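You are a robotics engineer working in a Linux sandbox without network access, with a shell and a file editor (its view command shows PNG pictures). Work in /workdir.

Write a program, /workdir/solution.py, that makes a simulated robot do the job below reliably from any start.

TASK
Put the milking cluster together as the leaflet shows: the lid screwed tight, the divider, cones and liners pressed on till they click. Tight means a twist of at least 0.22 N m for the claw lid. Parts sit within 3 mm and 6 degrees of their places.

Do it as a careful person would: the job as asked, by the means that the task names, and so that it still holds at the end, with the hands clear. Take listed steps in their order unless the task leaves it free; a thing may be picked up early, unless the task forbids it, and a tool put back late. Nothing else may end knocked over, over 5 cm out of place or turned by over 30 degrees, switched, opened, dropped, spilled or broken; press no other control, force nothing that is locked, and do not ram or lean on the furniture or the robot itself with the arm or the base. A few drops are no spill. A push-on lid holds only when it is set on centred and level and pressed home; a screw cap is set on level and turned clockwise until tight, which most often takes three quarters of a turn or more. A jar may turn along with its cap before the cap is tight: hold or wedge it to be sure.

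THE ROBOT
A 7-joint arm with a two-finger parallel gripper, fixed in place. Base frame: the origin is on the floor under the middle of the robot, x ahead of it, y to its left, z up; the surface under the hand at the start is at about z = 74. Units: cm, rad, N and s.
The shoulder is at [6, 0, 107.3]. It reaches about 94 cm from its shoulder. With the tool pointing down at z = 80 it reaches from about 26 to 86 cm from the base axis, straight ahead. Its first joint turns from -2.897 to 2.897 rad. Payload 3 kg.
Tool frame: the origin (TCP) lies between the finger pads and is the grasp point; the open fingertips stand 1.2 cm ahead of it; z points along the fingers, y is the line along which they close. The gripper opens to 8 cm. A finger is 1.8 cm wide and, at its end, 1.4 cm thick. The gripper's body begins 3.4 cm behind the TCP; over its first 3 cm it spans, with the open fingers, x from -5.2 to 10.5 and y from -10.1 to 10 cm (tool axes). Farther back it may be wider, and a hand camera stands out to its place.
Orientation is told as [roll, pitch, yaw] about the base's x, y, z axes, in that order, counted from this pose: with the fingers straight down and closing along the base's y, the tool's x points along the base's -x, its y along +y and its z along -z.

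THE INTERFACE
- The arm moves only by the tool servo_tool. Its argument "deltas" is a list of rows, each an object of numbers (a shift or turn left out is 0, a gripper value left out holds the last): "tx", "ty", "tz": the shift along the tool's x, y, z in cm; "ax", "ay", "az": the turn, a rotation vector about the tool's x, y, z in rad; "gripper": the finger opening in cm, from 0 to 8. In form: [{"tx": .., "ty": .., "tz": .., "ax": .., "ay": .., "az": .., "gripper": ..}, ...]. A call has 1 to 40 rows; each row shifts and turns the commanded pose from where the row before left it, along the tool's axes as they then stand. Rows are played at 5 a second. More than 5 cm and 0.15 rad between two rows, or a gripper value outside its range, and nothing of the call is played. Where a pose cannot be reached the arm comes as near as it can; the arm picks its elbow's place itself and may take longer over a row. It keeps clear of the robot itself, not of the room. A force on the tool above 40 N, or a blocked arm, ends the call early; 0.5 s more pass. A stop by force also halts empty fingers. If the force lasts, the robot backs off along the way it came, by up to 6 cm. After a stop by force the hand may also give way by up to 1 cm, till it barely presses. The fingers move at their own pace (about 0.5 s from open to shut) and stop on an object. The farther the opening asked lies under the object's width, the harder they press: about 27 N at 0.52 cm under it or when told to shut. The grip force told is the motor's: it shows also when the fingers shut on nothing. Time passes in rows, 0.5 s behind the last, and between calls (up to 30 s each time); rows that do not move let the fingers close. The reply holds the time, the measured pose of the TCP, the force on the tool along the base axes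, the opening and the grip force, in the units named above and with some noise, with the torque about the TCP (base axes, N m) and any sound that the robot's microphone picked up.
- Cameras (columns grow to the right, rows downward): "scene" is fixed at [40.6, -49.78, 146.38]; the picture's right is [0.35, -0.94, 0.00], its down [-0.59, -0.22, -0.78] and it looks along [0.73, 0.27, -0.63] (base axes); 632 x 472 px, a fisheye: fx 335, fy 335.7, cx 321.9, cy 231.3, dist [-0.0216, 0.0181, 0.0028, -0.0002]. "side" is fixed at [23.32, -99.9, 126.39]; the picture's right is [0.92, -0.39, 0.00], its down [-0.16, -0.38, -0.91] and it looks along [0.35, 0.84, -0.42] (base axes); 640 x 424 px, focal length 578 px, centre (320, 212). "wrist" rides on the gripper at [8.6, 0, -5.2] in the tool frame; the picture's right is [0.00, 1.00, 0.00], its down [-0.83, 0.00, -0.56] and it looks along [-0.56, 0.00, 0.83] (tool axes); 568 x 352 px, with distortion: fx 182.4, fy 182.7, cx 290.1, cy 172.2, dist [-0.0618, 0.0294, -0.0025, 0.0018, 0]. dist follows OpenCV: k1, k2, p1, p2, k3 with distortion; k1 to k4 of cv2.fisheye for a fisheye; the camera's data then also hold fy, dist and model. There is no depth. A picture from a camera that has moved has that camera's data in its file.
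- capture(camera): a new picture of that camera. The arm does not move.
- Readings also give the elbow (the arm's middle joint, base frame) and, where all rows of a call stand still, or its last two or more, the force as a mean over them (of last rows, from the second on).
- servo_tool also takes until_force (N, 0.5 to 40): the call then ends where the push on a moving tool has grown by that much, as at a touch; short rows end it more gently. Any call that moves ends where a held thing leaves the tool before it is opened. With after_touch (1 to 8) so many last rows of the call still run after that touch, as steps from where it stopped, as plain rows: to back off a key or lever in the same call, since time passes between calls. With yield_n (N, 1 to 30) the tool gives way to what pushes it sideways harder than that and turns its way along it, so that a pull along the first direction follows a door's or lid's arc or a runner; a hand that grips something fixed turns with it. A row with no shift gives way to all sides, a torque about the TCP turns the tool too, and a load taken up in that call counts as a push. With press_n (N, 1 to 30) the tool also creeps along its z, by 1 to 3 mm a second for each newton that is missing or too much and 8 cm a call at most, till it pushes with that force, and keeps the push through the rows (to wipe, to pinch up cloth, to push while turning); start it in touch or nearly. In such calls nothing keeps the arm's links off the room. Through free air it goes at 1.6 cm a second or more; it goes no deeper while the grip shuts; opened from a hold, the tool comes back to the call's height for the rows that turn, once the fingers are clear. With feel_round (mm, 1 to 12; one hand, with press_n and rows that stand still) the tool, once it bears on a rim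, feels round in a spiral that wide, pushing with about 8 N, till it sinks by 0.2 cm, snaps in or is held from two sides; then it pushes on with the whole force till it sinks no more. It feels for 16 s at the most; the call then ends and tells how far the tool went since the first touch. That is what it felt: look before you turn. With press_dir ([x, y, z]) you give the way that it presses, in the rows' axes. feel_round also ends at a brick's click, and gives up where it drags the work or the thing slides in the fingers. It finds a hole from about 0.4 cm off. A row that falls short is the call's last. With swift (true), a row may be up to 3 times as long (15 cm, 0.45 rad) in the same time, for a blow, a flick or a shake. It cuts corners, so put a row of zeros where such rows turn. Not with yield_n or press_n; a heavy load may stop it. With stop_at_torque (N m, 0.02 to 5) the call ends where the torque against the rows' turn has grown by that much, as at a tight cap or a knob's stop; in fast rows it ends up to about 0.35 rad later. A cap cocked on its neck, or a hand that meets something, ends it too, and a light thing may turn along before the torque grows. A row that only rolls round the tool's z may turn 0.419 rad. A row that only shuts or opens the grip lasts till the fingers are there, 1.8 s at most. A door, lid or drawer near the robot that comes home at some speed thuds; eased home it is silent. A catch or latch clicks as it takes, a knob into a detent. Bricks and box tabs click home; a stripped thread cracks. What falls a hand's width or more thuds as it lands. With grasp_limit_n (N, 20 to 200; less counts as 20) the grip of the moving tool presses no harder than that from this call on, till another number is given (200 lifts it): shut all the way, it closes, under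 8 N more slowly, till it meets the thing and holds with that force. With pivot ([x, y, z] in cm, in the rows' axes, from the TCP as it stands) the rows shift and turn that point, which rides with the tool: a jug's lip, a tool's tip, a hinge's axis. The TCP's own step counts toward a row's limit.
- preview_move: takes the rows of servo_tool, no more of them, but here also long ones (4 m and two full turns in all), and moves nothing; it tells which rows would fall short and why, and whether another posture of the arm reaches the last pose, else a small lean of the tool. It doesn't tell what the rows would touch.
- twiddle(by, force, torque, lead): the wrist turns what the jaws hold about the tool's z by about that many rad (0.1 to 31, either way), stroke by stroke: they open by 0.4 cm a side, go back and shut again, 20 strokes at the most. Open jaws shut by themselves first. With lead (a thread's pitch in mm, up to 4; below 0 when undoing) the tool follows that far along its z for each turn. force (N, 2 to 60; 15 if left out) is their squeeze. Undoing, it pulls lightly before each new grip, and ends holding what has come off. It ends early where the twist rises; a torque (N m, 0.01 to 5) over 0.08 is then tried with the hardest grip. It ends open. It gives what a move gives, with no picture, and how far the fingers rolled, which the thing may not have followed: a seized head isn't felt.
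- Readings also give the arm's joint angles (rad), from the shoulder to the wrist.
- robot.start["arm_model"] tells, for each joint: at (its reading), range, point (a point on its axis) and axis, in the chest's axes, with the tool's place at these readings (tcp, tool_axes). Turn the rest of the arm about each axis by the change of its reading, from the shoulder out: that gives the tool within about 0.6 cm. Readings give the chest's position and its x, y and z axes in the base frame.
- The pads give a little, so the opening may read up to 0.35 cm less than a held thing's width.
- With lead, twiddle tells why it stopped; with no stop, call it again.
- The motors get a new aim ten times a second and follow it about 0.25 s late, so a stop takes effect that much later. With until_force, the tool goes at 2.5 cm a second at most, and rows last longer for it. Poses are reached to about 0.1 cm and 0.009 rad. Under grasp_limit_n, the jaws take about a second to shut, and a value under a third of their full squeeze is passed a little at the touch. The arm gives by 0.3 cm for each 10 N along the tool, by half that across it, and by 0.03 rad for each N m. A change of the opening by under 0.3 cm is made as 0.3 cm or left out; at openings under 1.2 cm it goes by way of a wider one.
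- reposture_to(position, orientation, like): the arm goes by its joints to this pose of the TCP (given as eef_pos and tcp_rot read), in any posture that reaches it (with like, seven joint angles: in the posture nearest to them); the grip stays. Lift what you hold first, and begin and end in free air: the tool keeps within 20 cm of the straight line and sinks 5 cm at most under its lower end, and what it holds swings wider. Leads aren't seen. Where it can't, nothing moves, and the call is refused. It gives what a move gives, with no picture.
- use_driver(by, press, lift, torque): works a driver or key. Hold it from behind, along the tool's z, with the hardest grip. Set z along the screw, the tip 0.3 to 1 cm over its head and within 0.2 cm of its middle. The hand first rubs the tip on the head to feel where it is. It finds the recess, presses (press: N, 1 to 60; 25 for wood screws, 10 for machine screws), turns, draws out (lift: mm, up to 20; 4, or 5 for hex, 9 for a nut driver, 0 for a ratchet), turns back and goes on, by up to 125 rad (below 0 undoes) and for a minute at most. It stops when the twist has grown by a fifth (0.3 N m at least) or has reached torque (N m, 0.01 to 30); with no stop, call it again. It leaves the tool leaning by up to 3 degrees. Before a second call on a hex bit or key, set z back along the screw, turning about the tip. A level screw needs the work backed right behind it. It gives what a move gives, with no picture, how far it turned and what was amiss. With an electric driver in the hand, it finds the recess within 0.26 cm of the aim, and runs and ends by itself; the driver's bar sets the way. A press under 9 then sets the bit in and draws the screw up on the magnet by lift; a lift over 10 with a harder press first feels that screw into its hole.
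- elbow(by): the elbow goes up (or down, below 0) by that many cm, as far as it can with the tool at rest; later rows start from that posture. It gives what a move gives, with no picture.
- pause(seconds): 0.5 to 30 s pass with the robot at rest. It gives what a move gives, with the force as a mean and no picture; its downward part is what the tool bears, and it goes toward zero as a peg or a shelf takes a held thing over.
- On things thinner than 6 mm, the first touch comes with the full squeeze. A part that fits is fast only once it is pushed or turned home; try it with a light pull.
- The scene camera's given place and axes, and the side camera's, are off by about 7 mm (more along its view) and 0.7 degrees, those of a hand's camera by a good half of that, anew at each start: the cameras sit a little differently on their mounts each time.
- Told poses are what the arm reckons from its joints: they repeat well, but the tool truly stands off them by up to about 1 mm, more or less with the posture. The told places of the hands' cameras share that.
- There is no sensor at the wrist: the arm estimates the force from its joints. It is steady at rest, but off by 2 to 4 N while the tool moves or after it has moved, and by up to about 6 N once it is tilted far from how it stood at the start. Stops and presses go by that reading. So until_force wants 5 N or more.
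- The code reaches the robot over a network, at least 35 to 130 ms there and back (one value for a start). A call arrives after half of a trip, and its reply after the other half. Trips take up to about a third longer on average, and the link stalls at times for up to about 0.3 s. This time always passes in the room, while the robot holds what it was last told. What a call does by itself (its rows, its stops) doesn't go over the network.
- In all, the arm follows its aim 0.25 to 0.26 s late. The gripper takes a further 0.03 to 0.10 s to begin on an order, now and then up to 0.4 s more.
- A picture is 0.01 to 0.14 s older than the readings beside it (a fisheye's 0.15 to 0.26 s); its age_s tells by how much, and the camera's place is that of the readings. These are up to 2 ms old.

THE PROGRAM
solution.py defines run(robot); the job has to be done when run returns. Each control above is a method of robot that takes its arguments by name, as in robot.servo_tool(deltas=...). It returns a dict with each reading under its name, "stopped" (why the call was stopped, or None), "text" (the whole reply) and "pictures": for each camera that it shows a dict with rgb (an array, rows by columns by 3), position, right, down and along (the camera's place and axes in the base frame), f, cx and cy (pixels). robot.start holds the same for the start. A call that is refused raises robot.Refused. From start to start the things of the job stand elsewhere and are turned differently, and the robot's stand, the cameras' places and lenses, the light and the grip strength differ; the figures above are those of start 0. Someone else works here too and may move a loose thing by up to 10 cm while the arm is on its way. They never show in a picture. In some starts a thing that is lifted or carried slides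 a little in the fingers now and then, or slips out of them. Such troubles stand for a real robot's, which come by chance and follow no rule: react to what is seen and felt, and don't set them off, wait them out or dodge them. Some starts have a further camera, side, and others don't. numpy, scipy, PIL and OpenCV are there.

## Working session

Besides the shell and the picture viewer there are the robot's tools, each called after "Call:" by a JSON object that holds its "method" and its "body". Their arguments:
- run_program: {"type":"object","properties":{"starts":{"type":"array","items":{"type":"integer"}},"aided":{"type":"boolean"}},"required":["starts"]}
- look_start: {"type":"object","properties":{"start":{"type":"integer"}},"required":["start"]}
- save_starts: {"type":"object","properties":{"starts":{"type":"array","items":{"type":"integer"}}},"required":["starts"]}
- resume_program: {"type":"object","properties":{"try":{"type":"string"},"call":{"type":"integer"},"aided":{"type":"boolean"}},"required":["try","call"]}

Start 0 reads:
time_s: 0.0
eef_pos: [31.61, -21.74, 109.52]
tcp_rot: [0.0, 0.0, 0.0]
wrist_force: [0.0, 0.0, 0.0]
moment: [0.0, 0.0, 0.0]
opening: 7.99
finger_force: 0.0
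joint angles: [-0.49, -0.707, -0.187, 2.646, -0.131, 1.199, -0.585]
elbow: [-7.4, 5.4, 136.59]
chest position: [-0.02, 0.01, 107.3]
chest axes: [[1.0, 0.0, 0.0], [0.0, 1.0, 0.0], [0.0, 0.0, 1.0]]
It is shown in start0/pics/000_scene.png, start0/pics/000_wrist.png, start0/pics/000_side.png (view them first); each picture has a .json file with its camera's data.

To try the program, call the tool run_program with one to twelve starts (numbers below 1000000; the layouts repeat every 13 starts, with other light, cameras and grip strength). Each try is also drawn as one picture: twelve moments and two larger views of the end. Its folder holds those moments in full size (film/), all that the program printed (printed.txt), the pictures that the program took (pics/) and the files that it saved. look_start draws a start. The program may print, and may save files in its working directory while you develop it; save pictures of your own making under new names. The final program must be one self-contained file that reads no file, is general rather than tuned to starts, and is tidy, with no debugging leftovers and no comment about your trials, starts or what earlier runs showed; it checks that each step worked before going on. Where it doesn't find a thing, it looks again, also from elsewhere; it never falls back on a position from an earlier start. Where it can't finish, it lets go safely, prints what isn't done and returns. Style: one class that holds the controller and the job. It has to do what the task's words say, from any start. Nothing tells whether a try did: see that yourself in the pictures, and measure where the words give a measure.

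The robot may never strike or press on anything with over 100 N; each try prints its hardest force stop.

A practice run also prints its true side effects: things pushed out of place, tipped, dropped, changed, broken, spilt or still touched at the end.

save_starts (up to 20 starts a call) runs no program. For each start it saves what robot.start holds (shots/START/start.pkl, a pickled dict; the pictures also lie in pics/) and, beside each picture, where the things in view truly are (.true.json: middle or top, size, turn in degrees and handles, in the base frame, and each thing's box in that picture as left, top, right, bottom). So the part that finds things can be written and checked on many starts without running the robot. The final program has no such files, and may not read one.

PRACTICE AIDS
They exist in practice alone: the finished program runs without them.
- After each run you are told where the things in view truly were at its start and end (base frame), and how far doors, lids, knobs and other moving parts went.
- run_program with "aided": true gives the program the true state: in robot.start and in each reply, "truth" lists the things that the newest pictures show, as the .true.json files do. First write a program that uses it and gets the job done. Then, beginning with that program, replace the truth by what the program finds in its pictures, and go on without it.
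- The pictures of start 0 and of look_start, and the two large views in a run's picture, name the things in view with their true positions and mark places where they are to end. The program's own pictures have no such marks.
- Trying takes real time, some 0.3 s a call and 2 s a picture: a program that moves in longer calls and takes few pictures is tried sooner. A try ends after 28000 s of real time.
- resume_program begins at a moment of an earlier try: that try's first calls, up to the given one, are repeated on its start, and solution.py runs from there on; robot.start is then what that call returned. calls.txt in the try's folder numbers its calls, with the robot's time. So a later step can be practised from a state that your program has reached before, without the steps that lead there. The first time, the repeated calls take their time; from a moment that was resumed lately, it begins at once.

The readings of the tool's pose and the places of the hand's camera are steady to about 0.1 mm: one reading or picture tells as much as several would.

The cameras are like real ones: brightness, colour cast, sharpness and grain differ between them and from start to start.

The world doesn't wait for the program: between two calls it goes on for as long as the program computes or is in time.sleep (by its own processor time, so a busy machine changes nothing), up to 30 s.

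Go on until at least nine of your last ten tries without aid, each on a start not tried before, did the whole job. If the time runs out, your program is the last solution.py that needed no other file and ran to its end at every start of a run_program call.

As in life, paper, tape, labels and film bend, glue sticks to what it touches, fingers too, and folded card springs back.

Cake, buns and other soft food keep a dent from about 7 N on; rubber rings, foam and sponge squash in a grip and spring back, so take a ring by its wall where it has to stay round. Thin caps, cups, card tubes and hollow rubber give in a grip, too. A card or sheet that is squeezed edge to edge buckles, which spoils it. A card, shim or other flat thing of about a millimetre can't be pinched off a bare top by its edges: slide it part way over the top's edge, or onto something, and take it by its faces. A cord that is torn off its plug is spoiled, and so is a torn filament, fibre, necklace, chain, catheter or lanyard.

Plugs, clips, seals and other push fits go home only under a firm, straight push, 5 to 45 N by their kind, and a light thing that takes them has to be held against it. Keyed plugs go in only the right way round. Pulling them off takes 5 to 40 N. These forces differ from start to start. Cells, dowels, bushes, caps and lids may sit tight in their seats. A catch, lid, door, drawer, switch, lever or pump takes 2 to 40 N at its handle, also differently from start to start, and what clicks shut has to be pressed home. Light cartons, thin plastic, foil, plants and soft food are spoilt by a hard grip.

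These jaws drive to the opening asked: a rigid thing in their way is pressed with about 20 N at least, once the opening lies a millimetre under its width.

```bash
cd /workdir; ls -laR . | head -50; for f in start0/pics/*.json; do echo $f; cat $f; echo; done; nproc; free -g; python3 -V
```

```text
.:
total 16
drwxr-xr-x  4 agent agent 4096 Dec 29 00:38 .
drwxr-xr-x 22 root  root  4096 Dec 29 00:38 ..
drwxr-xr-x  2 agent agent 4096 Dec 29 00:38 pics
drwxr-xr-x  3 agent agent 4096 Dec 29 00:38 start0

./pics:
total 8
drwxr-xr-x 2 agent agent 4096 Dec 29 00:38 .
drwxr-xr-x 4 agent agent 4096 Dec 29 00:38 ..

./start0:
total 12
drwxr-xr-x 3 agent agent 4096 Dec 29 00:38 .
drwxr-xr-x 4 agent agent 4096 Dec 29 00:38 ..
drwxr-xr-x 2 agent agent 4096 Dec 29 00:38 pics

./start0/pics:
total 1132
drwxr-xr-x 2 agent agent   4096 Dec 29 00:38 .
drwxr-xr-x 3 agent agent   4096 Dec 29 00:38 ..
-rw-r--r-- 1 agent agent    272 Jan  1  1970 000_scene.json
-rw-r--r-- 1 agent agent 424358 Jan  1  1970 000_scene.png
-rw-r--r-- 1 agent agent    196 Jan  1  1970 000_side.json
-rw-r--r-- 1 agent agent 396952 Jan  1  1970 000_side.png
-rw-r--r-- 1 agent agent    273 Jan  1  1970 000_wrist.json
-rw-r--r-- 1 agent agent 315088 Jan  1  1970 000_wrist.png
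start0/pics/000_scene.json
{"position": [40.6, -49.78, 146.38], "right": [0.3451, -0.9386, 0.0], "down": [-0.5886, -0.2164, -0.779], "along": [0.7311, 0.2688, -0.6271], "f": 335.0, "cx": 321.9, "cy": 231.3, "fy": 335.7, "dist": [-0.0216, 0.0181, 0.0028, -0.0002], "model": "fisheye", "age_s": 0.241}
start0/pics/000_side.json
{"position": [23.32, -99.9, 126.39], "right": [0.9214, -0.3886, 0.0], "down": [-0.1622, -0.3844, -0.9088], "along": [0.3532, 0.8374, -0.4172], "f": 577.7, "cx": 320.0, "cy": 212.0, "age_s": 0.062}
start0/pics/000_wrist.json
{"position": [23.01, -21.78, 114.72], "right": [-0.0003, 1.0, 0.0001], "down": [0.8275, 0.0002, 0.5616], "along": [0.5616, 0.0003, -0.8275], "f": 182.4, "cx": 290.1, "cy": 172.2, "fy": 182.7, "dist": [-0.0618, 0.0294, -0.0025, 0.0018, 0], "model": "radial", "age_s": 0.043}
2
               total        used        free      shared  buff/cache   available
Mem:               3           0           3           0           0           3
Swap:              0           0           0
Python 3.13.15
```

View /workdir/start0/pics/000_scene.png

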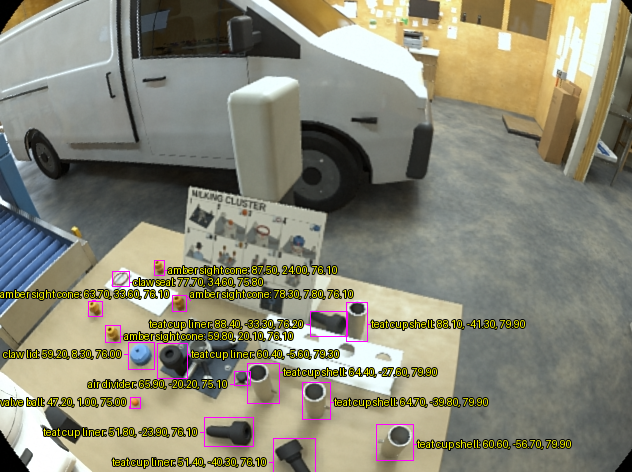

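View /workdir/start0/pics/000_wrist.png

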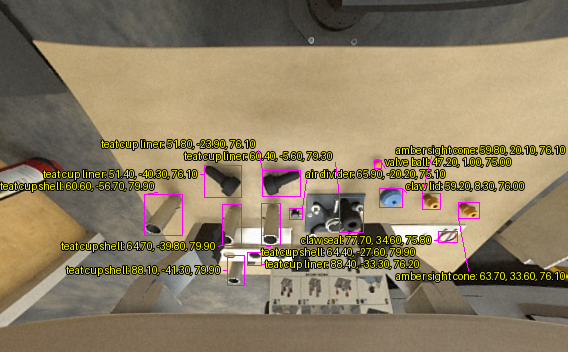

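View /workdir/start0/pics/000_side.png

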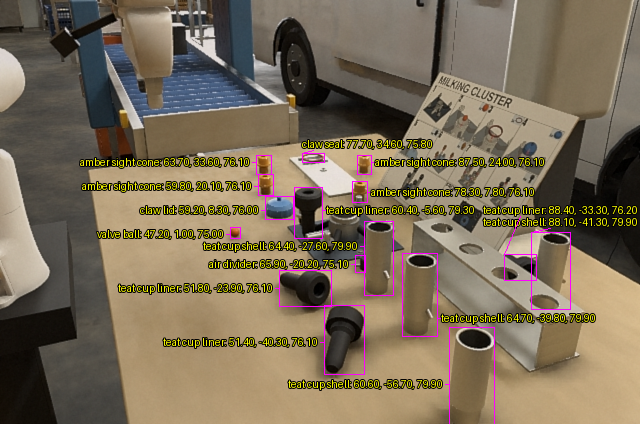

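Call:
{"method": "save_starts", "body": {"starts": [0,1,2,3,4,5,6,7,8,9,10,11,12]}}

```text
shots/0: start.pkl, pics/000_scene.true.json, pics/000_wrist.true.json, pics/000_side.true.json
shots/1: start.pkl, pics/000_scene.true.json, pics/000_wrist.true.json, pics/000_side.true.json
shots/2: start.pkl, pics/000_scene.true.json, pics/000_wrist.true.json, pics/000_side.true.json
shots/3: start.pkl, pics/000_scene.true.json, pics/000_wrist.true.json, pics/000_side.true.json
shots/4: start.pkl, pics/000_scene.true.json, pics/000_wrist.true.json, pics/000_side.true.json
shots/5: start.pkl, pics/000_scene.true.json, pics/000_wrist.true.json, pics/000_side.true.json
shots/6: start.pkl, pics/000_scene.true.json, pics/000_wrist.true.json, pics/000_side.true.json
shots/7: start.pkl, pics/000_scene.true.json, pics/000_wrist.true.json, pics/000_side.true.json
shots/8: start.pkl, pics/000_scene.true.json, pics/000_wrist.true.json, pics/000_side.true.json
shots/9: start.pkl, pics/000_scene.true.json, pics/000_wrist.true.json, pics/000_side.true.json
shots/10: start.pkl, pics/000_scene.true.json, pics/000_wrist.true.json, pics/000_side.true.json
shots/11: start.pkl, pics/000_scene.true.json, pics/000_wrist.true.json, pics/000_side.true.json
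shots/12: start.pkl, pics/000_scene.true.json, pics/000_wrist.true.json, pics/000_side.true.json
```

```bash
cd /workdir; ls -la shots/0 shots/0/pics; cat shots/0/pics/000_scene.true.json; echo; python3 -c "
import pickle
s=pickle.load(open('shots/0/start.pkl','rb'))
for k,v in s.items():
    if k=='pictures':
        for c,p in v.items(): print(c,{a:(b.shape if hasattr(b,'shape') else b) for a,b in p.items()})
    else: print(k,v)
"; pip list 2>/dev/null
```

```text
shots/0:
total 2272
drwxr-xr-x  3 agent agent    4096 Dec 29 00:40 .
drwxr-xr-x 15 agent agent    4096 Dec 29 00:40 ..
drwxr-xr-x  2 agent agent    4096 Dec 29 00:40 pics
-rw-r--r--  1 agent agent 2312049 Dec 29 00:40 start.pkl

shots/0/pics:
total 1116
drwxr-xr-x 2 agent agent   4096 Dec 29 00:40 .
drwxr-xr-x 3 agent agent   4096 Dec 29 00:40 ..
-rw-r--r-- 1 agent agent    272 Jan  1  1970 000_scene.json
-rw-r--r-- 1 agent agent 409321 Jan  1  1970 000_scene.png
-rw-r--r-- 1 agent agent   2658 Jan  1  1970 000_scene.true.json
-rw-r--r-- 1 agent agent    196 Jan  1  1970 000_side.json
-rw-r--r-- 1 agent agent 382433 Jan  1  1970 000_side.png
-rw-r--r-- 1 agent agent   2659 Jan  1  1970 000_side.true.json
-rw-r--r-- 1 agent agent    273 Jan  1  1970 000_wrist.json
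-rw-r--r-- 1 agent agent 313033 Jan  1  1970 000_wrist.png
-rw-r--r-- 1 agent agent   2601 Jan  1  1970 000_wrist.true.json
{"time_s": 0.0, "things": [{"name": "valve ball", "centre": [47.2, 1.0, 75.0], "size": [2.0, 2.0, 2.0], "yaw": -31.0, "tilt": 0, "foot_top_z": [74.0, 76.0], "box": [130, 397, 140, 408]}, {"name": "claw seal", "centre": [77.7, 34.6, 75.8], "size": [5.9, 5.9, 0.4], "yaw": -91.0, "tilt": 0, "foot_top_z": [75.6, 76.0], "box": [112, 271, 129, 286]}, {"name": "teat cup shell", "centre": [64.7, -39.8, 79.9], "size": [4.3, 5.5, 11.8], "yaw": 9.0, "tilt": 0, "foot_top_z": [74.0, 85.8], "box": [302, 382, 330, 419]}, {"name": "teat cup shell", "centre": [64.4, -27.6, 79.9], "size": [4.3, 5.5, 11.8], "yaw": 6.0, "tilt": 0, "foot_top_z": [74.0, 85.8], "box": [247, 363, 279, 403]}, {"name": "teat cup shell", "centre": [60.6, -56.7, 79.9], "size": [4.3, 5.5, 11.8], "yaw": 172.0, "tilt": 0, "foot_top_z": [74.0, 85.8], "box": [376, 424, 413, 460]}, {"name": "teat cup shell", "centre": [88.1, -41.3, 79.9], "size": [4.3, 5.5, 11.8], "yaw": 78.0, "tilt": 0, "foot_top_z": [74.0, 85.8], "box": [346, 302, 367, 341]}, {"name": "claw lid", "centre": [59.2, 8.3, 76.0], "size": [6.0, 6.0, 4.0], "yaw": 28.0, "tilt": 0, "foot_top_z": [74.0, 78.0], "box": [128, 342, 154, 369]}, {"name": "air divider", "centre": [65.9, -20.2, 75.1], "size": [3.5, 3.5, 2.2], "yaw": 21.0, "tilt": 0, "foot_top_z": [74.0, 76.2], "box": [234, 371, 250, 385]}, {"name": "amber sight cone", "centre": [59.8, 20.1, 76.1], "size": [3.6, 3.6, 4.3], "yaw": -70.0, "tilt": 0, "foot_top_z": [74.0, 78.3], "box": [105, 325, 120, 342]}, {"name": "teat cup liner", "centre": [88.4, -33.3, 76.2], "size": [5.4, 5.4, 9.7], "yaw": 29.0, "tilt": 79, "foot_top_z": [72.1, 80.2], "box": [310, 311, 347, 336]}, {"name": "amber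 sight cone", "centre": [78.3, 7.8, 76.1], "size": [3.6, 3.6, 4.3], "yaw": -77.0, "tilt": 0, "foot_top_z": [74.0, 78.3], "box": [172, 295, 186, 311]}, {"name": "teat cup liner", "centre": [60.4, -5.6, 79.3], "size": [5.4, 5.4, 9.7], "yaw": 79.0, "tilt": 0, "foot_top_z": [74.5, 84.2], "box": [157, 343, 187, 378]}, {"name": "amber sight cone", "centre": [87.5, 24.0, 76.1], "size": [3.6, 3.6, 4.3], "yaw": -6.0, "tilt": 0, "foot_top_z": [74.0, 78.3], "box": [154, 260, 164, 275]}, {"name": "teat cup liner", "centre": [51.8, -23.9, 76.1], "size": [5.4, 5.4, 9.7], "yaw": 109.0, "tilt": 77, "foot_top_z": [72.4, 79.9], "box": [204, 417, 253, 446]}, {"name": "amber sight cone", "centre": [63.7, 33.6, 76.1], "size": [3.6, 3.6, 4.3], "yaw": -38.0, "tilt": 0, "foot_top_z": [74.0, 78.3], "box": [88, 301, 102, 316]}, {"name": "teat cup liner", "centre": [51.4, -40.3, 76.1], "size": [5.4, 5.4, 9.7], "yaw": -81.0, "tilt": 77, "foot_top_z": [71.9, 80.4], "box": [273, 438, 315, 485]}]}
stopped None
text time_s: 0.0
eef_pos: [31.61, -21.74, 109.52]
tcp_rot: [0.0, 0.0, 0.0]
wrist_force: [0.0, 0.0, 0.0]
moment: [0.0, 0.0, 0.0]
opening: 7.99
finger_force: 0.0
joint angles: [-0.49, -0.707, -0.187, 2.646, -0.131, 1.199, -0.585]
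elbow: [-7.4, 5.4, 136.59]
chest position: [-0.02, 0.01, 107.3]
chest axes: [[1.0, 0.0, 0.0], [0.0, 1.0, 0.0], [0.0, 0.0, 1.0]]
time_s 0.0
eef_pos [31.61, -21.74, 109.52]
tcp_rot [0.0, 0.0, 0.0]
wrist_force [0.0, 0.0, 0.0]
moment [0.0, 0.0, 0.0]
opening 7.99
finger_force 0.0
joint angles [-0.49, -0.707, -0.187, 2.646, -0.131, 1.199, -0.585]
elbow [-7.4, 5.4, 136.59]
chest position [-0.02, 0.01, 107.3]
chest axes [[1.0, 0.0, 0.0], [0.0, 1.0, 0.0], [0.0, 0.0, 1.0]]
scene {'position': (3,), 'right': (3,), 'down': (3,), 'along': (3,), 'f': 335.0, 'cx': 321.9, 'cy': 231.3, 'fy': 335.7, 'dist': (4,), 'model': 'fisheye', 'age_s': 0.241, 'rgb': (472, 632, 3)}
wrist {'position': (3,), 'right': (3,), 'down': (3,), 'along': (3,), 'f': 182.4, 'cx': 290.1, 'cy': 172.2, 'fy': 182.7, 'dist': (5,), 'model': 'radial', 'age_s': 0.043, 'rgb': (352, 568, 3)}
side {'position': (3,), 'right': (3,), 'down': (3,), 'along': (3,), 'f': 577.7, 'cx': 320.0, 'cy': 212.0, 'age_s': 0.062, 'rgb': (424, 640, 3)}
arm_model {'at': [-0.48991, -0.70756, -0.18762, 2.64505, -0.13003, 1.19869, -0.58486], 'range': [[-2.86234, 2.86234], [-1.72788, 1.72788], [-2.86234, 2.86234], [0.10472, 3.03687], [-2.86234, 2.86234], [-0.57596, 3.12414], [-3.64774, 2.07694]], 'point': [[6.0, 0.0, 0.0], [6.0, 0.0, 0.0], [-12.12, 9.66, 24.01], [-7.41, 5.41, 29.28], [24.29, -16.89, 22.92], [24.29, -16.89, 22.92], [31.62, -21.75, 12.22]], 'axis': [[0.0, 0.0, 1.0], [0.4705, 0.8824, 0.0], [-0.5735, 0.3058, 0.76], [0.5873, 0.8002, 0.1212], [0.7763, -0.5146, -0.364], [0.5526, 0.8334, 0.0004], [-0.0002, 0.0006, -1.0]], 'slides': [False, False, False, False, False, False, False], 'tcp': [31.62, -21.74, 2.22], 'tool_axes': [[-1.0, 0.0007, 0.0002], [0.0007, 1.0, 0.0006], [-0.0002, 0.0006, -1.0]]}
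```

```bash
cd /workdir; mkdir -p v; python3 -c "
import cv2,numpy as np, scipy
print(cv2.__version__, np.__version__, scipy.__version__)
for c in ['scene','side','wrist']:
    im=cv2.imread(f'shots/0/pics/000_{c}.png')
    cv2.imwrite(f'v/{c}.png',cv2.resize(im,None,fx=2.5,fy=2.5,interpolation=cv2.INTER_CUBIC))
"
python3 -c "
import json,glob
for s in range(13):
    t=json.load(open(f'shots/{s}/pics/000_scene.true.json'))['things']
    print('start',s)
    for o in sorted(t,key=lambda o:o['name']): print('   ',o['name'],o['centre'],o['size'],o['yaw'],o['tilt'],o['foot_top_z'])
"; python3 -c "import torch" ; python3 -c "import sklearn"; python3 -c "import numba"; which gcc g++ cc
```

```text
4.12.0 2.3.5 1.16.1
start 0
    air divider [65.9, -20.2, 75.1] [3.5, 3.5, 2.2] 21.0 0 [74.0, 76.2]
    amber sight cone [59.8, 20.1, 76.1] [3.6, 3.6, 4.3] -70.0 0 [74.0, 78.3]
    amber sight cone [78.3, 7.8, 76.1] [3.6, 3.6, 4.3] -77.0 0 [74.0, 78.3]
    amber sight cone [87.5, 24.0, 76.1] [3.6, 3.6, 4.3] -6.0 0 [74.0, 78.3]
    amber sight cone [63.7, 33.6, 76.1] [3.6, 3.6, 4.3] -38.0 0 [74.0, 78.3]
    claw lid [59.2, 8.3, 76.0] [6.0, 6.0, 4.0] 28.0 0 [74.0, 78.0]
    claw seal [77.7, 34.6, 75.8] [5.9, 5.9, 0.4] -91.0 0 [75.6, 76.0]
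    teat cup liner [88.4, -33.3, 76.2] [5.4, 5.4, 9.7] 29.0 79 [72.1, 80.2]
    teat cup liner [60.4, -5.6, 79.3] [5.4, 5.4, 9.7] 79.0 0 [74.5, 84.2]
    teat cup liner [51.8, -23.9, 76.1] [5.4, 5.4, 9.7] 109.0 77 [72.4, 79.9]
    teat cup liner [51.4, -40.3, 76.1] [5.4, 5.4, 9.7] -81.0 77 [71.9, 80.4]
    teat cup shell [64.7, -39.8, 79.9] [4.3, 5.5, 11.8] 9.0 0 [74.0, 85.8]
    teat cup shell [64.4, -27.6, 79.9] [4.3, 5.5, 11.8] 6.0 0 [74.0, 85.8]
    teat cup shell [60.6, -56.7, 79.9] [4.3, 5.5, 11.8] 172.0 0 [74.0, 85.8]
    teat cup shell [88.1, -41.3, 79.9] [4.3, 5.5, 11.8] 78.0 0 [74.0, 85.8]
    valve ball [47.2, 1.0, 75.0] [2.0, 2.0, 2.0] -31.0 0 [74.0, 76.0]
start 1
    air divider [67.7, -14.0, 75.6] [3.5, 3.5, 2.2] -45.0 0 [74.5, 76.7]
    amber sight cone [47.8, 22.2, 76.1] [3.6, 3.6, 4.3] -16.0 0 [74.0, 78.3]
    amber sight cone [64.9, 20.9, 76.1] [3.6, 3.6, 4.3] 88.0 0 [74.0, 78.3]
    amber sight cone [67.8, 12.5, 76.1] [3.6, 3.6, 4.3] 119.0 0 [74.0, 78.3]
    amber sight cone [57.1, 22.7, 76.1] [3.6, 3.6, 4.3] -120.0 0 [74.0, 78.3]
    claw lid [92.0, 21.4, 76.0] [6.0, 6.0, 4.0] -101.0 0 [74.0, 78.0]
    claw seal [78.0, 30.0, 75.8] [5.9, 5.9, 0.4] -90.0 0 [75.6, 76.0]
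    teat cup liner [53.4, -3.9, 76.1] [5.4, 5.4, 9.7] 93.0 77 [72.4, 79.9]
    teat cup liner [54.4, -17.3, 76.3] [5.4, 5.4, 9.7] 75.0 81 [72.4, 80.2]
    teat cup liner [78.3, -14.3, 76.1] [5.4, 5.4, 9.7] 114.0 77 [71.9, 80.3]
    teat cup liner [71.7, -55.4, 76.1] [5.4, 5.4, 9.7] -165.0 77 [72.0, 80.3]
    teat cup shell [78.3, -3.0, 79.9] [4.3, 5.5, 11.8] 69.0 0 [74.0, 85.8]
    teat cup shell [46.6, -18.8, 79.9] [4.3, 5.5, 11.8] -139.0 0 [74.0, 85.8]
    teat cup shell [67.5, -27.8, 79.9] [4.3, 5.5, 11.8] -62.0 0 [74.0, 85.8]
    teat cup shell [57.6, -41.8, 79.9] [4.3, 5.5, 11.8] 157.0 0 [74.0, 85.8]
    valve ball [59.7, 5.9, 75.0] [2.0, 2.0, 2.0] -165.0 0 [74.0, 76.0]
start 2
    air divider [66.5, 7.4, 75.6] [3.5, 3.5, 2.2] -24.0 0 [74.5, 76.7]
    amber sight cone [48.5, 17.3, 76.1] [3.6, 3.6, 4.3] -80.0 0 [74.0, 78.3]
    amber sight cone [51.3, 29.0, 76.1] [3.6, 3.6, 4.3] -102.0 0 [74.0, 78.3]
    amber sight cone [52.4, 7.6, 76.1] [3.6, 3.6, 4.3] -57.0 0 [74.0, 78.3]
    amber sight cone [57.5, 33.9, 76.1] [3.6, 3.6, 4.3] 177.0 0 [74.0, 78.3]
    claw lid [77.4, 12.0, 76.3] [6.0, 6.0, 4.0] -132.0 5 [74.0, 78.5]
    claw seal [78.0, 40.0, 75.8] [5.9, 5.9, 0.4] -90.0 0 [75.6, 76.0]
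    teat cup liner [69.0, -19.3, 76.1] [5.4, 5.4, 9.7] -84.0 77 [72.4, 79.9]
    teat cup liner [55.3, 0.9, 76.1] [5.4, 5.4, 9.7] 62.0 77 [72.4, 79.9]
    teat cup liner [51.2, -32.3, 76.1] [5.4, 5.4, 9.7] 147.0 77 [72.4, 79.9]
    teat cup liner [82.0, -35.1, 76.3] [5.4, 5.4, 9.7] 138.0 81 [72.9, 79.8]
    teat cup shell [78.4, 2.0, 79.9] [4.3, 5.5, 11.8] 64.0 0 [74.0, 85.8]
    teat cup shell [61.5, -17.3, 79.9] [4.3, 5.5, 11.8] 5.0 0 [74.0, 85.8]
    teat cup shell [44.3, -5.1, 79.9] [4.3, 5.5, 11.8] -72.0 0 [74.0, 85.8]
    teat cup shell [63.4, -33.5, 79.9] [4.3, 5.5, 11.8] -160.0 0 [74.0, 85.8]
    valve ball [73.8, 47.9, 75.0] [2.0, 2.0, 2.0] -179.0 0 [74.0, 76.0]
start 3
    air divider [81.4, 4.2, 75.1] [3.5, 3.5, 2.2] 51.0 0 [74.0, 76.2]
    amber sight cone [60.5, 25.0, 76.1] [3.6, 3.6, 4.3] -52.0 0 [74.0, 78.3]
    amber sight cone [54.9, 53.5, 76.1] [3.6, 3.6, 4.3] 117.0 0 [74.0, 78.3]
    amber sight cone [80.4, 11.4, 76.1] [3.6, 3.6, 4.3] 79.0 0 [74.0, 78.3]
    amber sight cone [67.3, 34.5, 76.1] [3.6, 3.6, 4.3] -91.0 0 [74.0, 78.3]
    claw lid [79.1, 20.1, 76.8] [6.0, 6.0, 4.0] 15.0 0 [74.8, 78.8]
    claw seal [77.7, 39.3, 75.8] [5.9, 5.9, 0.4] -92.0 0 [75.6, 76.0]
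    teat cup liner [64.7, 23.7, 76.1] [5.4, 5.4, 9.7] 153.0 77 [71.7, 80.6]
    teat cup liner [79.4, -8.7, 76.1] [5.4, 5.4, 9.7] -153.0 77 [72.2, 80.1]
    teat cup liner [70.2, -24.6, 76.3] [5.4, 5.4, 9.7] -19.0 81 [72.9, 79.8]
    teat cup liner [66.8, -34.9, 76.1] [5.4, 5.4, 9.7] -169.0 77 [72.4, 79.9]
    teat cup shell [75.5, -49.7, 79.9] [4.3, 5.5, 11.8] 105.0 0 [74.0, 85.8]
    teat cup shell [54.3, -11.0, 79.9] [4.3, 5.5, 11.8] 165.0 0 [74.0, 85.8]
    teat cup shell [54.3, -26.1, 79.9] [4.3, 5.5, 11.8] 85.0 0 [74.0, 85.8]
    teat cup shell [62.6, -44.2, 79.9] [4.3, 5.5, 11.8] -3.0 0 [74.0, 85.8]
    valve ball [53.3, 46.2, 75.0] [2.0, 2.0, 2.0] -71.0 0 [74.0, 76.0]
start 4
    air divider [65.4, 26.0, 75.1] [3.5, 3.5, 2.2] -43.0 0 [74.0, 76.2]
    amber sight cone [62.2, 46.9, 76.1] [3.6, 3.6, 4.3] -161.0 0 [74.0, 78.3]
    amber sight cone [64.8, 34.3, 76.1] [3.6, 3.6, 4.3] -106.0 0 [74.0, 78.3]
    amber sight cone [57.7, 21.9, 76.1] [3.6, 3.6, 4.3] -111.0 0 [74.0, 78.3]
    amber sight cone [63.6, 53.4, 76.1] [3.6, 3.6, 4.3] -9.0 0 [74.0, 78.3]
    claw lid [74.4, 24.3, 76.8] [6.0, 6.0, 4.0] 6.0 0 [74.8, 78.8]
    claw seal [78.7, 40.1, 75.8] [5.9, 5.9, 0.4] -90.0 0 [75.6, 76.0]
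    teat cup liner [78.2, 4.1, 76.1] [5.4, 5.4, 9.7] -49.0 77 [71.9, 80.4]
    teat cup liner [70.0, -20.1, 76.1] [5.4, 5.4, 9.7] 134.0 77 [71.6, 80.7]
    teat cup liner [67.3, -13.1, 76.1] [5.4, 5.4, 9.7] 148.0 77 [71.8, 80.5]
    teat cup liner [85.1, -36.2, 76.3] [5.4, 5.4, 9.7] 151.0 81 [72.9, 79.8]
    teat cup shell [50.6, 4.7, 79.9] [4.3, 5.5, 11.8] 50.0 0 [74.0, 85.8]
    teat cup shell [62.5, -20.6, 79.9] [4.3, 5.5, 11.8] 103.0 0 [74.0, 85.8]
    teat cup shell [57.7, -29.4, 79.9] [4.3, 5.5, 11.8] 125.0 0 [74.0, 85.8]
    teat cup shell [66.9, -39.8, 79.9] [4.3, 5.5, 11.8] 75.0 0 [74.0, 85.8]
    valve ball [49.0, 22.6, 75.0] [2.0, 2.0, 2.0] 124.0 0 [74.0, 76.0]
start 5
    air divider [67.3, 42.1, 75.1] [3.5, 3.5, 2.2] 166.0 0 [74.0, 76.2]
    amber sight cone [53.7, 21.3, 76.1] [3.6, 3.6, 4.3] -120.0 0 [74.0, 78.3]
    amber sight cone [42.3, -5.7, 76.1] [3.6, 3.6, 4.3] 25.0 0 [74.0, 78.3]
    amber sight cone [62.7, 10.4, 76.1] [3.6, 3.6, 4.3] 32.0 0 [74.0, 78.3]
    amber sight cone [67.5, 26.8, 76.1] [3.6, 3.6, 4.3] -108.0 0 [74.0, 78.3]
    claw lid [79.9, 11.9, 76.8] [6.0, 6.0, 4.0] -116.0 0 [74.8, 78.8]
    claw seal [76.8, 31.2, 75.8] [5.9, 5.9, 0.4] -85.0 0 [75.6, 76.0]
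    teat cup liner [79.3, -11.2, 76.2] [5.4, 5.4, 9.7] -42.0 75 [72.1, 80.4]
    teat cup liner [83.9, -45.7, 76.1] [5.4, 5.4, 9.7] -64.0 77 [71.9, 80.4]
    teat cup liner [66.3, -41.9, 76.1] [5.4, 5.4, 9.7] -125.0 77 [71.5, 80.8]
    teat cup liner [53.2, -42.8, 76.1] [5.4, 5.4, 9.7] -126.0 77 [71.9, 80.4]
    teat cup shell [67.1, -27.2, 79.9] [4.3, 5.5, 11.8] 171.0 0 [74.0, 85.8]
    teat cup shell [43.4, -25.5, 79.9] [4.3, 5.5, 11.8] -160.0 0 [74.0, 85.8]
    teat cup shell [52.3, -11.3, 79.9] [4.3, 5.5, 11.8] -124.0 0 [74.0, 85.8]
    teat cup shell [57.2, -53.3, 79.9] [4.3, 5.5, 11.8] -75.0 0 [74.0, 85.8]
    valve ball [78.3, 3.6, 75.0] [2.0, 2.0, 2.0] -169.0 0 [74.0, 76.0]
start 6
    air divider [74.2, 28.9, 75.9] [3.5, 3.5, 2.2] 65.0 0 [74.8, 77.0]
    amber sight cone [77.6, 16.5, 76.1] [3.6, 3.6, 4.3] -155.0 0 [74.0, 78.3]
    amber sight cone [56.9, 19.1, 76.1] [3.6, 3.6, 4.3] 173.0 0 [74.0, 78.3]
    amber sight cone [65.1, 21.3, 76.1] [3.6, 3.6, 4.3] 37.0 0 [74.0, 78.3]
    amber sight cone [55.9, 27.4, 76.1] [3.6, 3.6, 4.3] -162.0 0 [74.0, 78.3]
    claw lid [63.5, 50.9, 76.0] [6.0, 6.0, 4.0] 142.0 0 [74.0, 78.0]
    claw seal [78.0, 45.0, 75.8] [5.9, 5.9, 0.4] -90.0 0 [75.6, 76.0]
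    teat cup liner [61.8, 9.3, 79.3] [5.4, 5.4, 9.7] -6.0 0 [74.5, 84.2]
    teat cup liner [77.0, -1.3, 76.1] [5.4, 5.4, 9.7] -53.0 77 [71.5, 80.7]
    teat cup liner [72.1, -24.7, 76.3] [5.4, 5.4, 9.7] -32.0 81 [72.8, 79.8]
    teat cup liner [86.0, -36.5, 76.1] [5.4, 5.4, 9.7] 74.0 77 [72.4, 79.9]
    teat cup shell [60.4, -3.8, 79.9] [4.3, 5.5, 11.8] -111.0 0 [74.0, 85.8]
    teat cup shell [65.1, -38.3, 79.9] [4.3, 5.5, 11.8] -50.0 0 [74.0, 85.8]
    teat cup shell [45.0, 0.4, 79.9] [4.3, 5.5, 11.8] -37.0 0 [74.0, 85.8]
    teat cup shell [52.6, -37.3, 79.9] [4.3, 5.5, 11.8] -94.0 0 [74.0, 85.8]
    valve ball [81.2, 34.8, 75.8] [2.0, 2.0, 2.0] 118.0 0 [74.8, 76.8]
start 7
    air divider [80.1, 0.9, 75.1] [3.5, 3.5, 2.2] 167.0 0 [74.0, 76.2]
    amber sight cone [79.8, 12.2, 76.1] [3.6, 3.6, 4.3] 169.0 0 [74.0, 78.3]
    amber sight cone [55.1, 11.8, 76.1] [3.6, 3.6, 4.3] -10.0 0 [74.0, 78.3]
    amber sight cone [56.7, 37.4, 76.1] [3.6, 3.6, 4.3] 114.0 0 [74.0, 78.3]
    amber sight cone [61.3, 48.9, 76.1] [3.6, 3.6, 4.3] 90.0 0 [74.0, 78.3]
    claw lid [45.7, 9.5, 76.0] [6.0, 6.0, 4.0] -91.0 0 [74.0, 78.0]
    claw seal [78.0, 40.0, 75.8] [5.9, 5.9, 0.4] -90.0 0 [75.6, 76.0]
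    teat cup liner [85.2, -38.1, 76.1] [5.4, 5.4, 9.7] 106.0 77 [72.4, 79.9]
    teat cup liner [56.6, -21.7, 76.1] [5.4, 5.4, 9.7] -170.0 77 [71.8, 80.4]
    teat cup liner [54.2, -37.2, 76.1] [5.4, 5.4, 9.7] -25.0 77 [72.4, 79.9]
    teat cup liner [69.7, -19.3, 76.4] [5.4, 5.4, 9.7] -158.0 73 [72.4, 80.4]
    teat cup shell [56.3, 0.1, 79.9] [4.3, 5.5, 11.8] -15.0 0 [74.0, 85.8]
    teat cup shell [79.1, -6.6, 79.9] [4.3, 5.5, 11.8] 115.0 0 [74.0, 85.8]
    teat cup shell [65.8, -8.9, 79.9] [4.3, 5.5, 11.8] 160.0 0 [74.0, 85.8]
    teat cup shell [55.6, -47.3, 79.9] [4.3, 5.5, 11.8] -86.0 0 [74.0, 85.8]
    valve ball [72.3, 51.1, 75.0] [2.0, 2.0, 2.0] 48.0 0 [74.0, 76.0]
start 8
    air divider [60.7, 42.6, 75.1] [3.5, 3.5, 2.2] -117.0 0 [74.0, 76.2]
    amber sight cone [47.5, 33.1, 76.1] [3.6, 3.6, 4.3] -63.0 0 [74.0, 78.3]
    amber sight cone [81.0, 20.7, 76.1] [3.6, 3.6, 4.3] -151.0 0 [74.0, 78.3]
    amber sight cone [66.2, 63.7, 76.1] [3.6, 3.6, 4.3] 84.0 0 [74.0, 78.3]
    amber sight cone [47.8, 49.2, 76.1] [3.6, 3.6, 4.3] 92.0 0 [74.0, 78.3]
    claw lid [57.5, 23.1, 76.3] [6.0, 6.0, 4.0] 139.0 5 [73.9, 78.6]
    claw seal [78.0, 50.0, 75.8] [5.9, 5.9, 0.4] -90.0 0 [75.6, 76.0]
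    teat cup liner [73.7, 8.4, 77.3] [5.4, 5.4, 9.7] -47.0 94 [73.9, 80.7]
    teat cup liner [88.1, -25.1, 76.1] [5.4, 5.4, 9.7] -36.0 77 [71.6, 80.7]
    teat cup liner [77.2, 1.5, 76.1] [5.4, 5.4, 9.7] -134.0 77 [71.9, 80.3]
    teat cup liner [50.9, -25.9, 76.1] [5.4, 5.4, 9.7] 177.0 77 [71.8, 80.4]
    teat cup shell [66.1, -34.6, 79.9] [4.3, 5.5, 11.8] -132.0 0 [74.0, 85.8]
    teat cup shell [57.7, -3.3, 79.9] [4.3, 5.5, 11.8] 81.0 0 [74.0, 85.8]
    teat cup shell [48.5, -11.3, 79.9] [4.3, 5.5, 11.8] 69.0 0 [74.0, 85.8]
    teat cup shell [58.4, -16.0, 79.9] [4.3, 5.5, 11.8] 9.0 0 [74.0, 85.8]
    valve ball [70.2, 29.1, 75.0] [2.0, 2.0, 2.0] 52.0 0 [74.0, 76.0]
start 9
    air divider [87.8, 34.4, 75.1] [3.5, 3.5, 2.2] -28.0 0 [74.0, 76.2]
    amber sight cone [59.3, 54.9, 76.1] [3.6, 3.6, 4.3] -118.0 0 [74.0, 78.3]
    amber sight cone [80.8, 17.3, 76.1] [3.6, 3.6, 4.3] 69.0 0 [74.0, 78.3]
    amber sight cone [57.1, 45.4, 76.1] [3.6, 3.6, 4.3] -66.0 0 [74.0, 78.3]
    amber sight cone [67.5, 46.4, 76.1] [3.6, 3.6, 4.3] -35.0 0 [74.0, 78.3]
    claw lid [48.5, 50.9, 76.0] [6.0, 6.0, 4.0] 2.0 0 [74.0, 78.0]
    claw seal [78.0, 45.0, 75.8] [5.9, 5.9, 0.4] -90.0 0 [75.6, 76.0]
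    teat cup liner [80.0, 5.4, 76.1] [5.4, 5.4, 9.7] -24.0 77 [71.7, 80.5]
    teat cup liner [65.3, 16.5, 76.4] [5.4, 5.4, 9.7] 151.0 83 [72.6, 80.1]
    teat cup liner [59.0, -28.6, 76.1] [5.4, 5.4, 9.7] 134.0 77 [71.7, 80.6]
    teat cup liner [51.6, -23.3, 76.1] [5.4, 5.4, 9.7] 157.0 77 [72.4, 79.9]
    teat cup shell [55.0, -8.0, 79.9] [4.3, 5.5, 11.8] 104.0 0 [74.0, 85.8]
    teat cup shell [49.5, 2.7, 79.9] [4.3, 5.5, 11.8] -112.0 0 [74.0, 85.8]
    teat cup shell [83.3, -36.1, 79.9] [4.3, 5.5, 11.8] -91.0 0 [74.0, 85.8]
    teat cup shell [73.2, -46.3, 79.9] [4.3, 5.5, 11.8] -109.0 0 [74.0, 85.8]
    valve ball [76.4, 29.1, 75.8] [2.0, 2.0, 2.0] 89.0 0 [74.8, 76.8]
start 10
    air divider [80.4, 4.1, 75.1] [3.5, 3.5, 2.2] 41.0 0 [74.0, 76.2]
    amber sight cone [51.7, 26.9, 76.1] [3.6, 3.6, 4.3] -90.0 0 [74.0, 78.3]
    amber sight cone [44.8, 43.7, 76.1] [3.6, 3.6, 4.3] -32.0 0 [74.0, 78.3]
    amber sight cone [66.1, 53.9, 76.1] [3.6, 3.6, 4.3] -52.0 0 [74.0, 78.3]
    amber sight cone [63.5, 40.0, 76.1] [3.6, 3.6, 4.3] -83.0 0 [74.0, 78.3]
    claw lid [67.6, 15.7, 76.5] [6.0, 6.0, 4.0] -172.0 0 [74.5, 78.5]
    claw seal [77.7, 45.3, 75.8] [5.9, 5.9, 0.4] -87.0 0 [75.6, 76.0]
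    teat cup liner [62.1, -10.7, 76.1] [5.4, 5.4, 9.7] -162.0 77 [72.4, 79.9]
    teat cup liner [65.6, -43.8, 76.1] [5.4, 5.4, 9.7] 46.0 77 [72.4, 79.9]
    teat cup liner [54.0, -38.6, 76.1] [5.4, 5.4, 9.7] -108.0 77 [71.9, 80.4]
    teat cup liner [55.8, -26.7, 76.1] [5.4, 5.4, 9.7] 167.0 77 [72.2, 80.1]
    teat cup shell [66.7, -25.0, 79.9] [4.3, 5.5, 11.8] -74.0 0 [74.0, 85.8]
    teat cup shell [55.8, 2.5, 79.9] [4.3, 5.5, 11.8] -68.0 0 [74.0, 85.8]
    teat cup shell [62.8, -35.1, 79.9] [4.3, 5.5, 11.8] -43.0 0 [74.0, 85.8]
    teat cup shell [82.3, -45.9, 79.9] [4.3, 5.5, 11.8] 9.0 0 [74.0, 85.8]
    valve ball [60.8, 46.4, 75.0] [2.0, 2.0, 2.0] 60.0 0 [74.0, 76.0]
start 11
    air divider [57.8, 35.0, 75.1] [3.5, 3.5, 2.2] -79.0 0 [74.0, 76.2]
    amber sight cone [81.4, 1.9, 76.1] [3.6, 3.6, 4.3] -152.0 0 [74.0, 78.3]
    amber sight cone [70.6, 39.3, 76.1] [3.6, 3.6, 4.3] -124.0 0 [74.0, 78.3]
    amber sight cone [58.9, 14.2, 76.1] [3.6, 3.6, 4.3] -178.0 0 [74.0, 78.3]
    amber sight cone [56.9, -3.1, 76.1] [3.6, 3.6, 4.3] 75.0 0 [74.0, 78.3]
    claw lid [66.7, 12.2, 76.5] [6.0, 6.0, 4.0] 51.0 10 [73.8, 79.2]
    claw seal [73.7, 30.0, 75.8] [5.9, 5.9, 0.4] -90.0 0 [75.6, 76.0]
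    teat cup liner [75.2, -7.1, 76.6] [5.4, 5.4, 9.7] 37.0 77 [72.4, 80.9]
    teat cup liner [53.0, -48.5, 76.1] [5.4, 5.4, 9.7] 98.0 77 [72.4, 79.9]
    teat cup liner [76.1, -16.7, 76.3] [5.4, 5.4, 9.7] -18.0 80 [72.2, 80.3]
    teat cup liner [70.3, -34.1, 76.3] [5.4, 5.4, 9.7] 103.0 80 [72.0, 80.6]
    teat cup shell [56.8, -14.2, 79.9] [4.3, 5.5, 11.8] 116.0 0 [74.0, 85.8]
    teat cup shell [57.6, -37.0, 79.9] [4.3, 5.5, 11.8] -53.0 0 [74.0, 85.8]
    teat cup shell [71.5, -62.9, 79.9] [4.3, 5.5, 11.8] 177.0 0 [74.0, 85.8]
    teat cup shell [63.1, -49.9, 79.9] [4.3, 5.5, 11.8] -170.0 0 [74.0, 85.8]
    valve ball [84.0, 38.1, 75.0] [2.0, 2.0, 2.0] -167.0 0 [74.0, 76.0]
start 12
    air divider [65.0, 10.2, 75.6] [3.5, 3.5, 2.2] 132.0 0 [74.5, 76.7]
    amber sight cone [46.1, 41.7, 76.1] [3.6, 3.6, 4.3] 72.0 0 [74.0, 78.3]
    amber sight cone [50.6, 16.4, 76.1] [3.6, 3.6, 4.3] -85.0 0 [74.0, 78.3]
    amber sight cone [85.2, 30.4, 76.1] [3.6, 3.6, 4.3] 28.0 0 [74.0, 78.3]
    amber sight cone [75.5, 17.0, 76.1] [3.6, 3.6, 4.3] 117.0 0 [74.0, 78.3]
    claw lid [61.4, 19.5, 76.0] [6.0, 6.0, 4.0] 171.0 0 [74.0, 78.0]
    claw seal [68.2, 44.6, 75.8] [5.9, 5.9, 0.4] -76.0 0 [75.6, 76.0]
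    teat cup liner [67.9, -32.5, 76.1] [5.4, 5.4, 9.7] 50.0 77 [72.1, 80.2]
    teat cup liner [71.1, 0.8, 79.3] [5.4, 5.4, 9.7] -158.0 0 [74.5, 84.2]
    teat cup liner [86.1, -35.2, 76.3] [5.4, 5.4, 9.7] 150.0 81 [72.9, 79.8]
    teat cup liner [82.1, -48.8, 76.1] [5.4, 5.4, 9.7] 16.0 77 [72.4, 79.9]
    teat cup shell [51.2, -2.7, 79.9] [4.3, 5.5, 11.8] -147.0 0 [74.0, 85.8]
    teat cup shell [45.2, -11.5, 79.9] [4.3, 5.5, 11.8] 175.0 0 [74.0, 85.8]
    teat cup shell [64.0, -45.1, 79.9] [4.3, 5.5, 11.8] -127.0 0 [74.0, 85.8]
    teat cup shell [67.1, -22.1, 79.9] [4.3, 5.5, 11.8] -58.0 0 [74.0, 85.8]
    valve ball [58.4, 29.5, 75.0] [2.0, 2.0, 2.0] 113.0 0 [74.0, 76.0]Traceback (most recent call last):
  File "<string>", line 1, in <module>
    import torch
ModuleNotFoundError: No module named 'torch'
Traceback (most recent call last):
  File "<string>", line 1, in <module>
    import sklearn
ModuleNotFoundError: No module named 'sklearn'
Traceback (most recent call last):
  File "<string>", line 1, in <module>
    import numba
ModuleNotFoundError: No module named 'numba'
which: no gcc in (/usr/local/sbin:/usr/local/bin:/usr/sbin:/usr/bin:/sbin:/bin)
which: no g++ in (/usr/local/sbin:/usr/local/bin:/usr/sbin:/usr/bin:/sbin:/bin)
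which: no cc in (/usr/local/sbin:/usr/local/bin:/usr/sbin:/usr/bin:/sbin:/bin)
```

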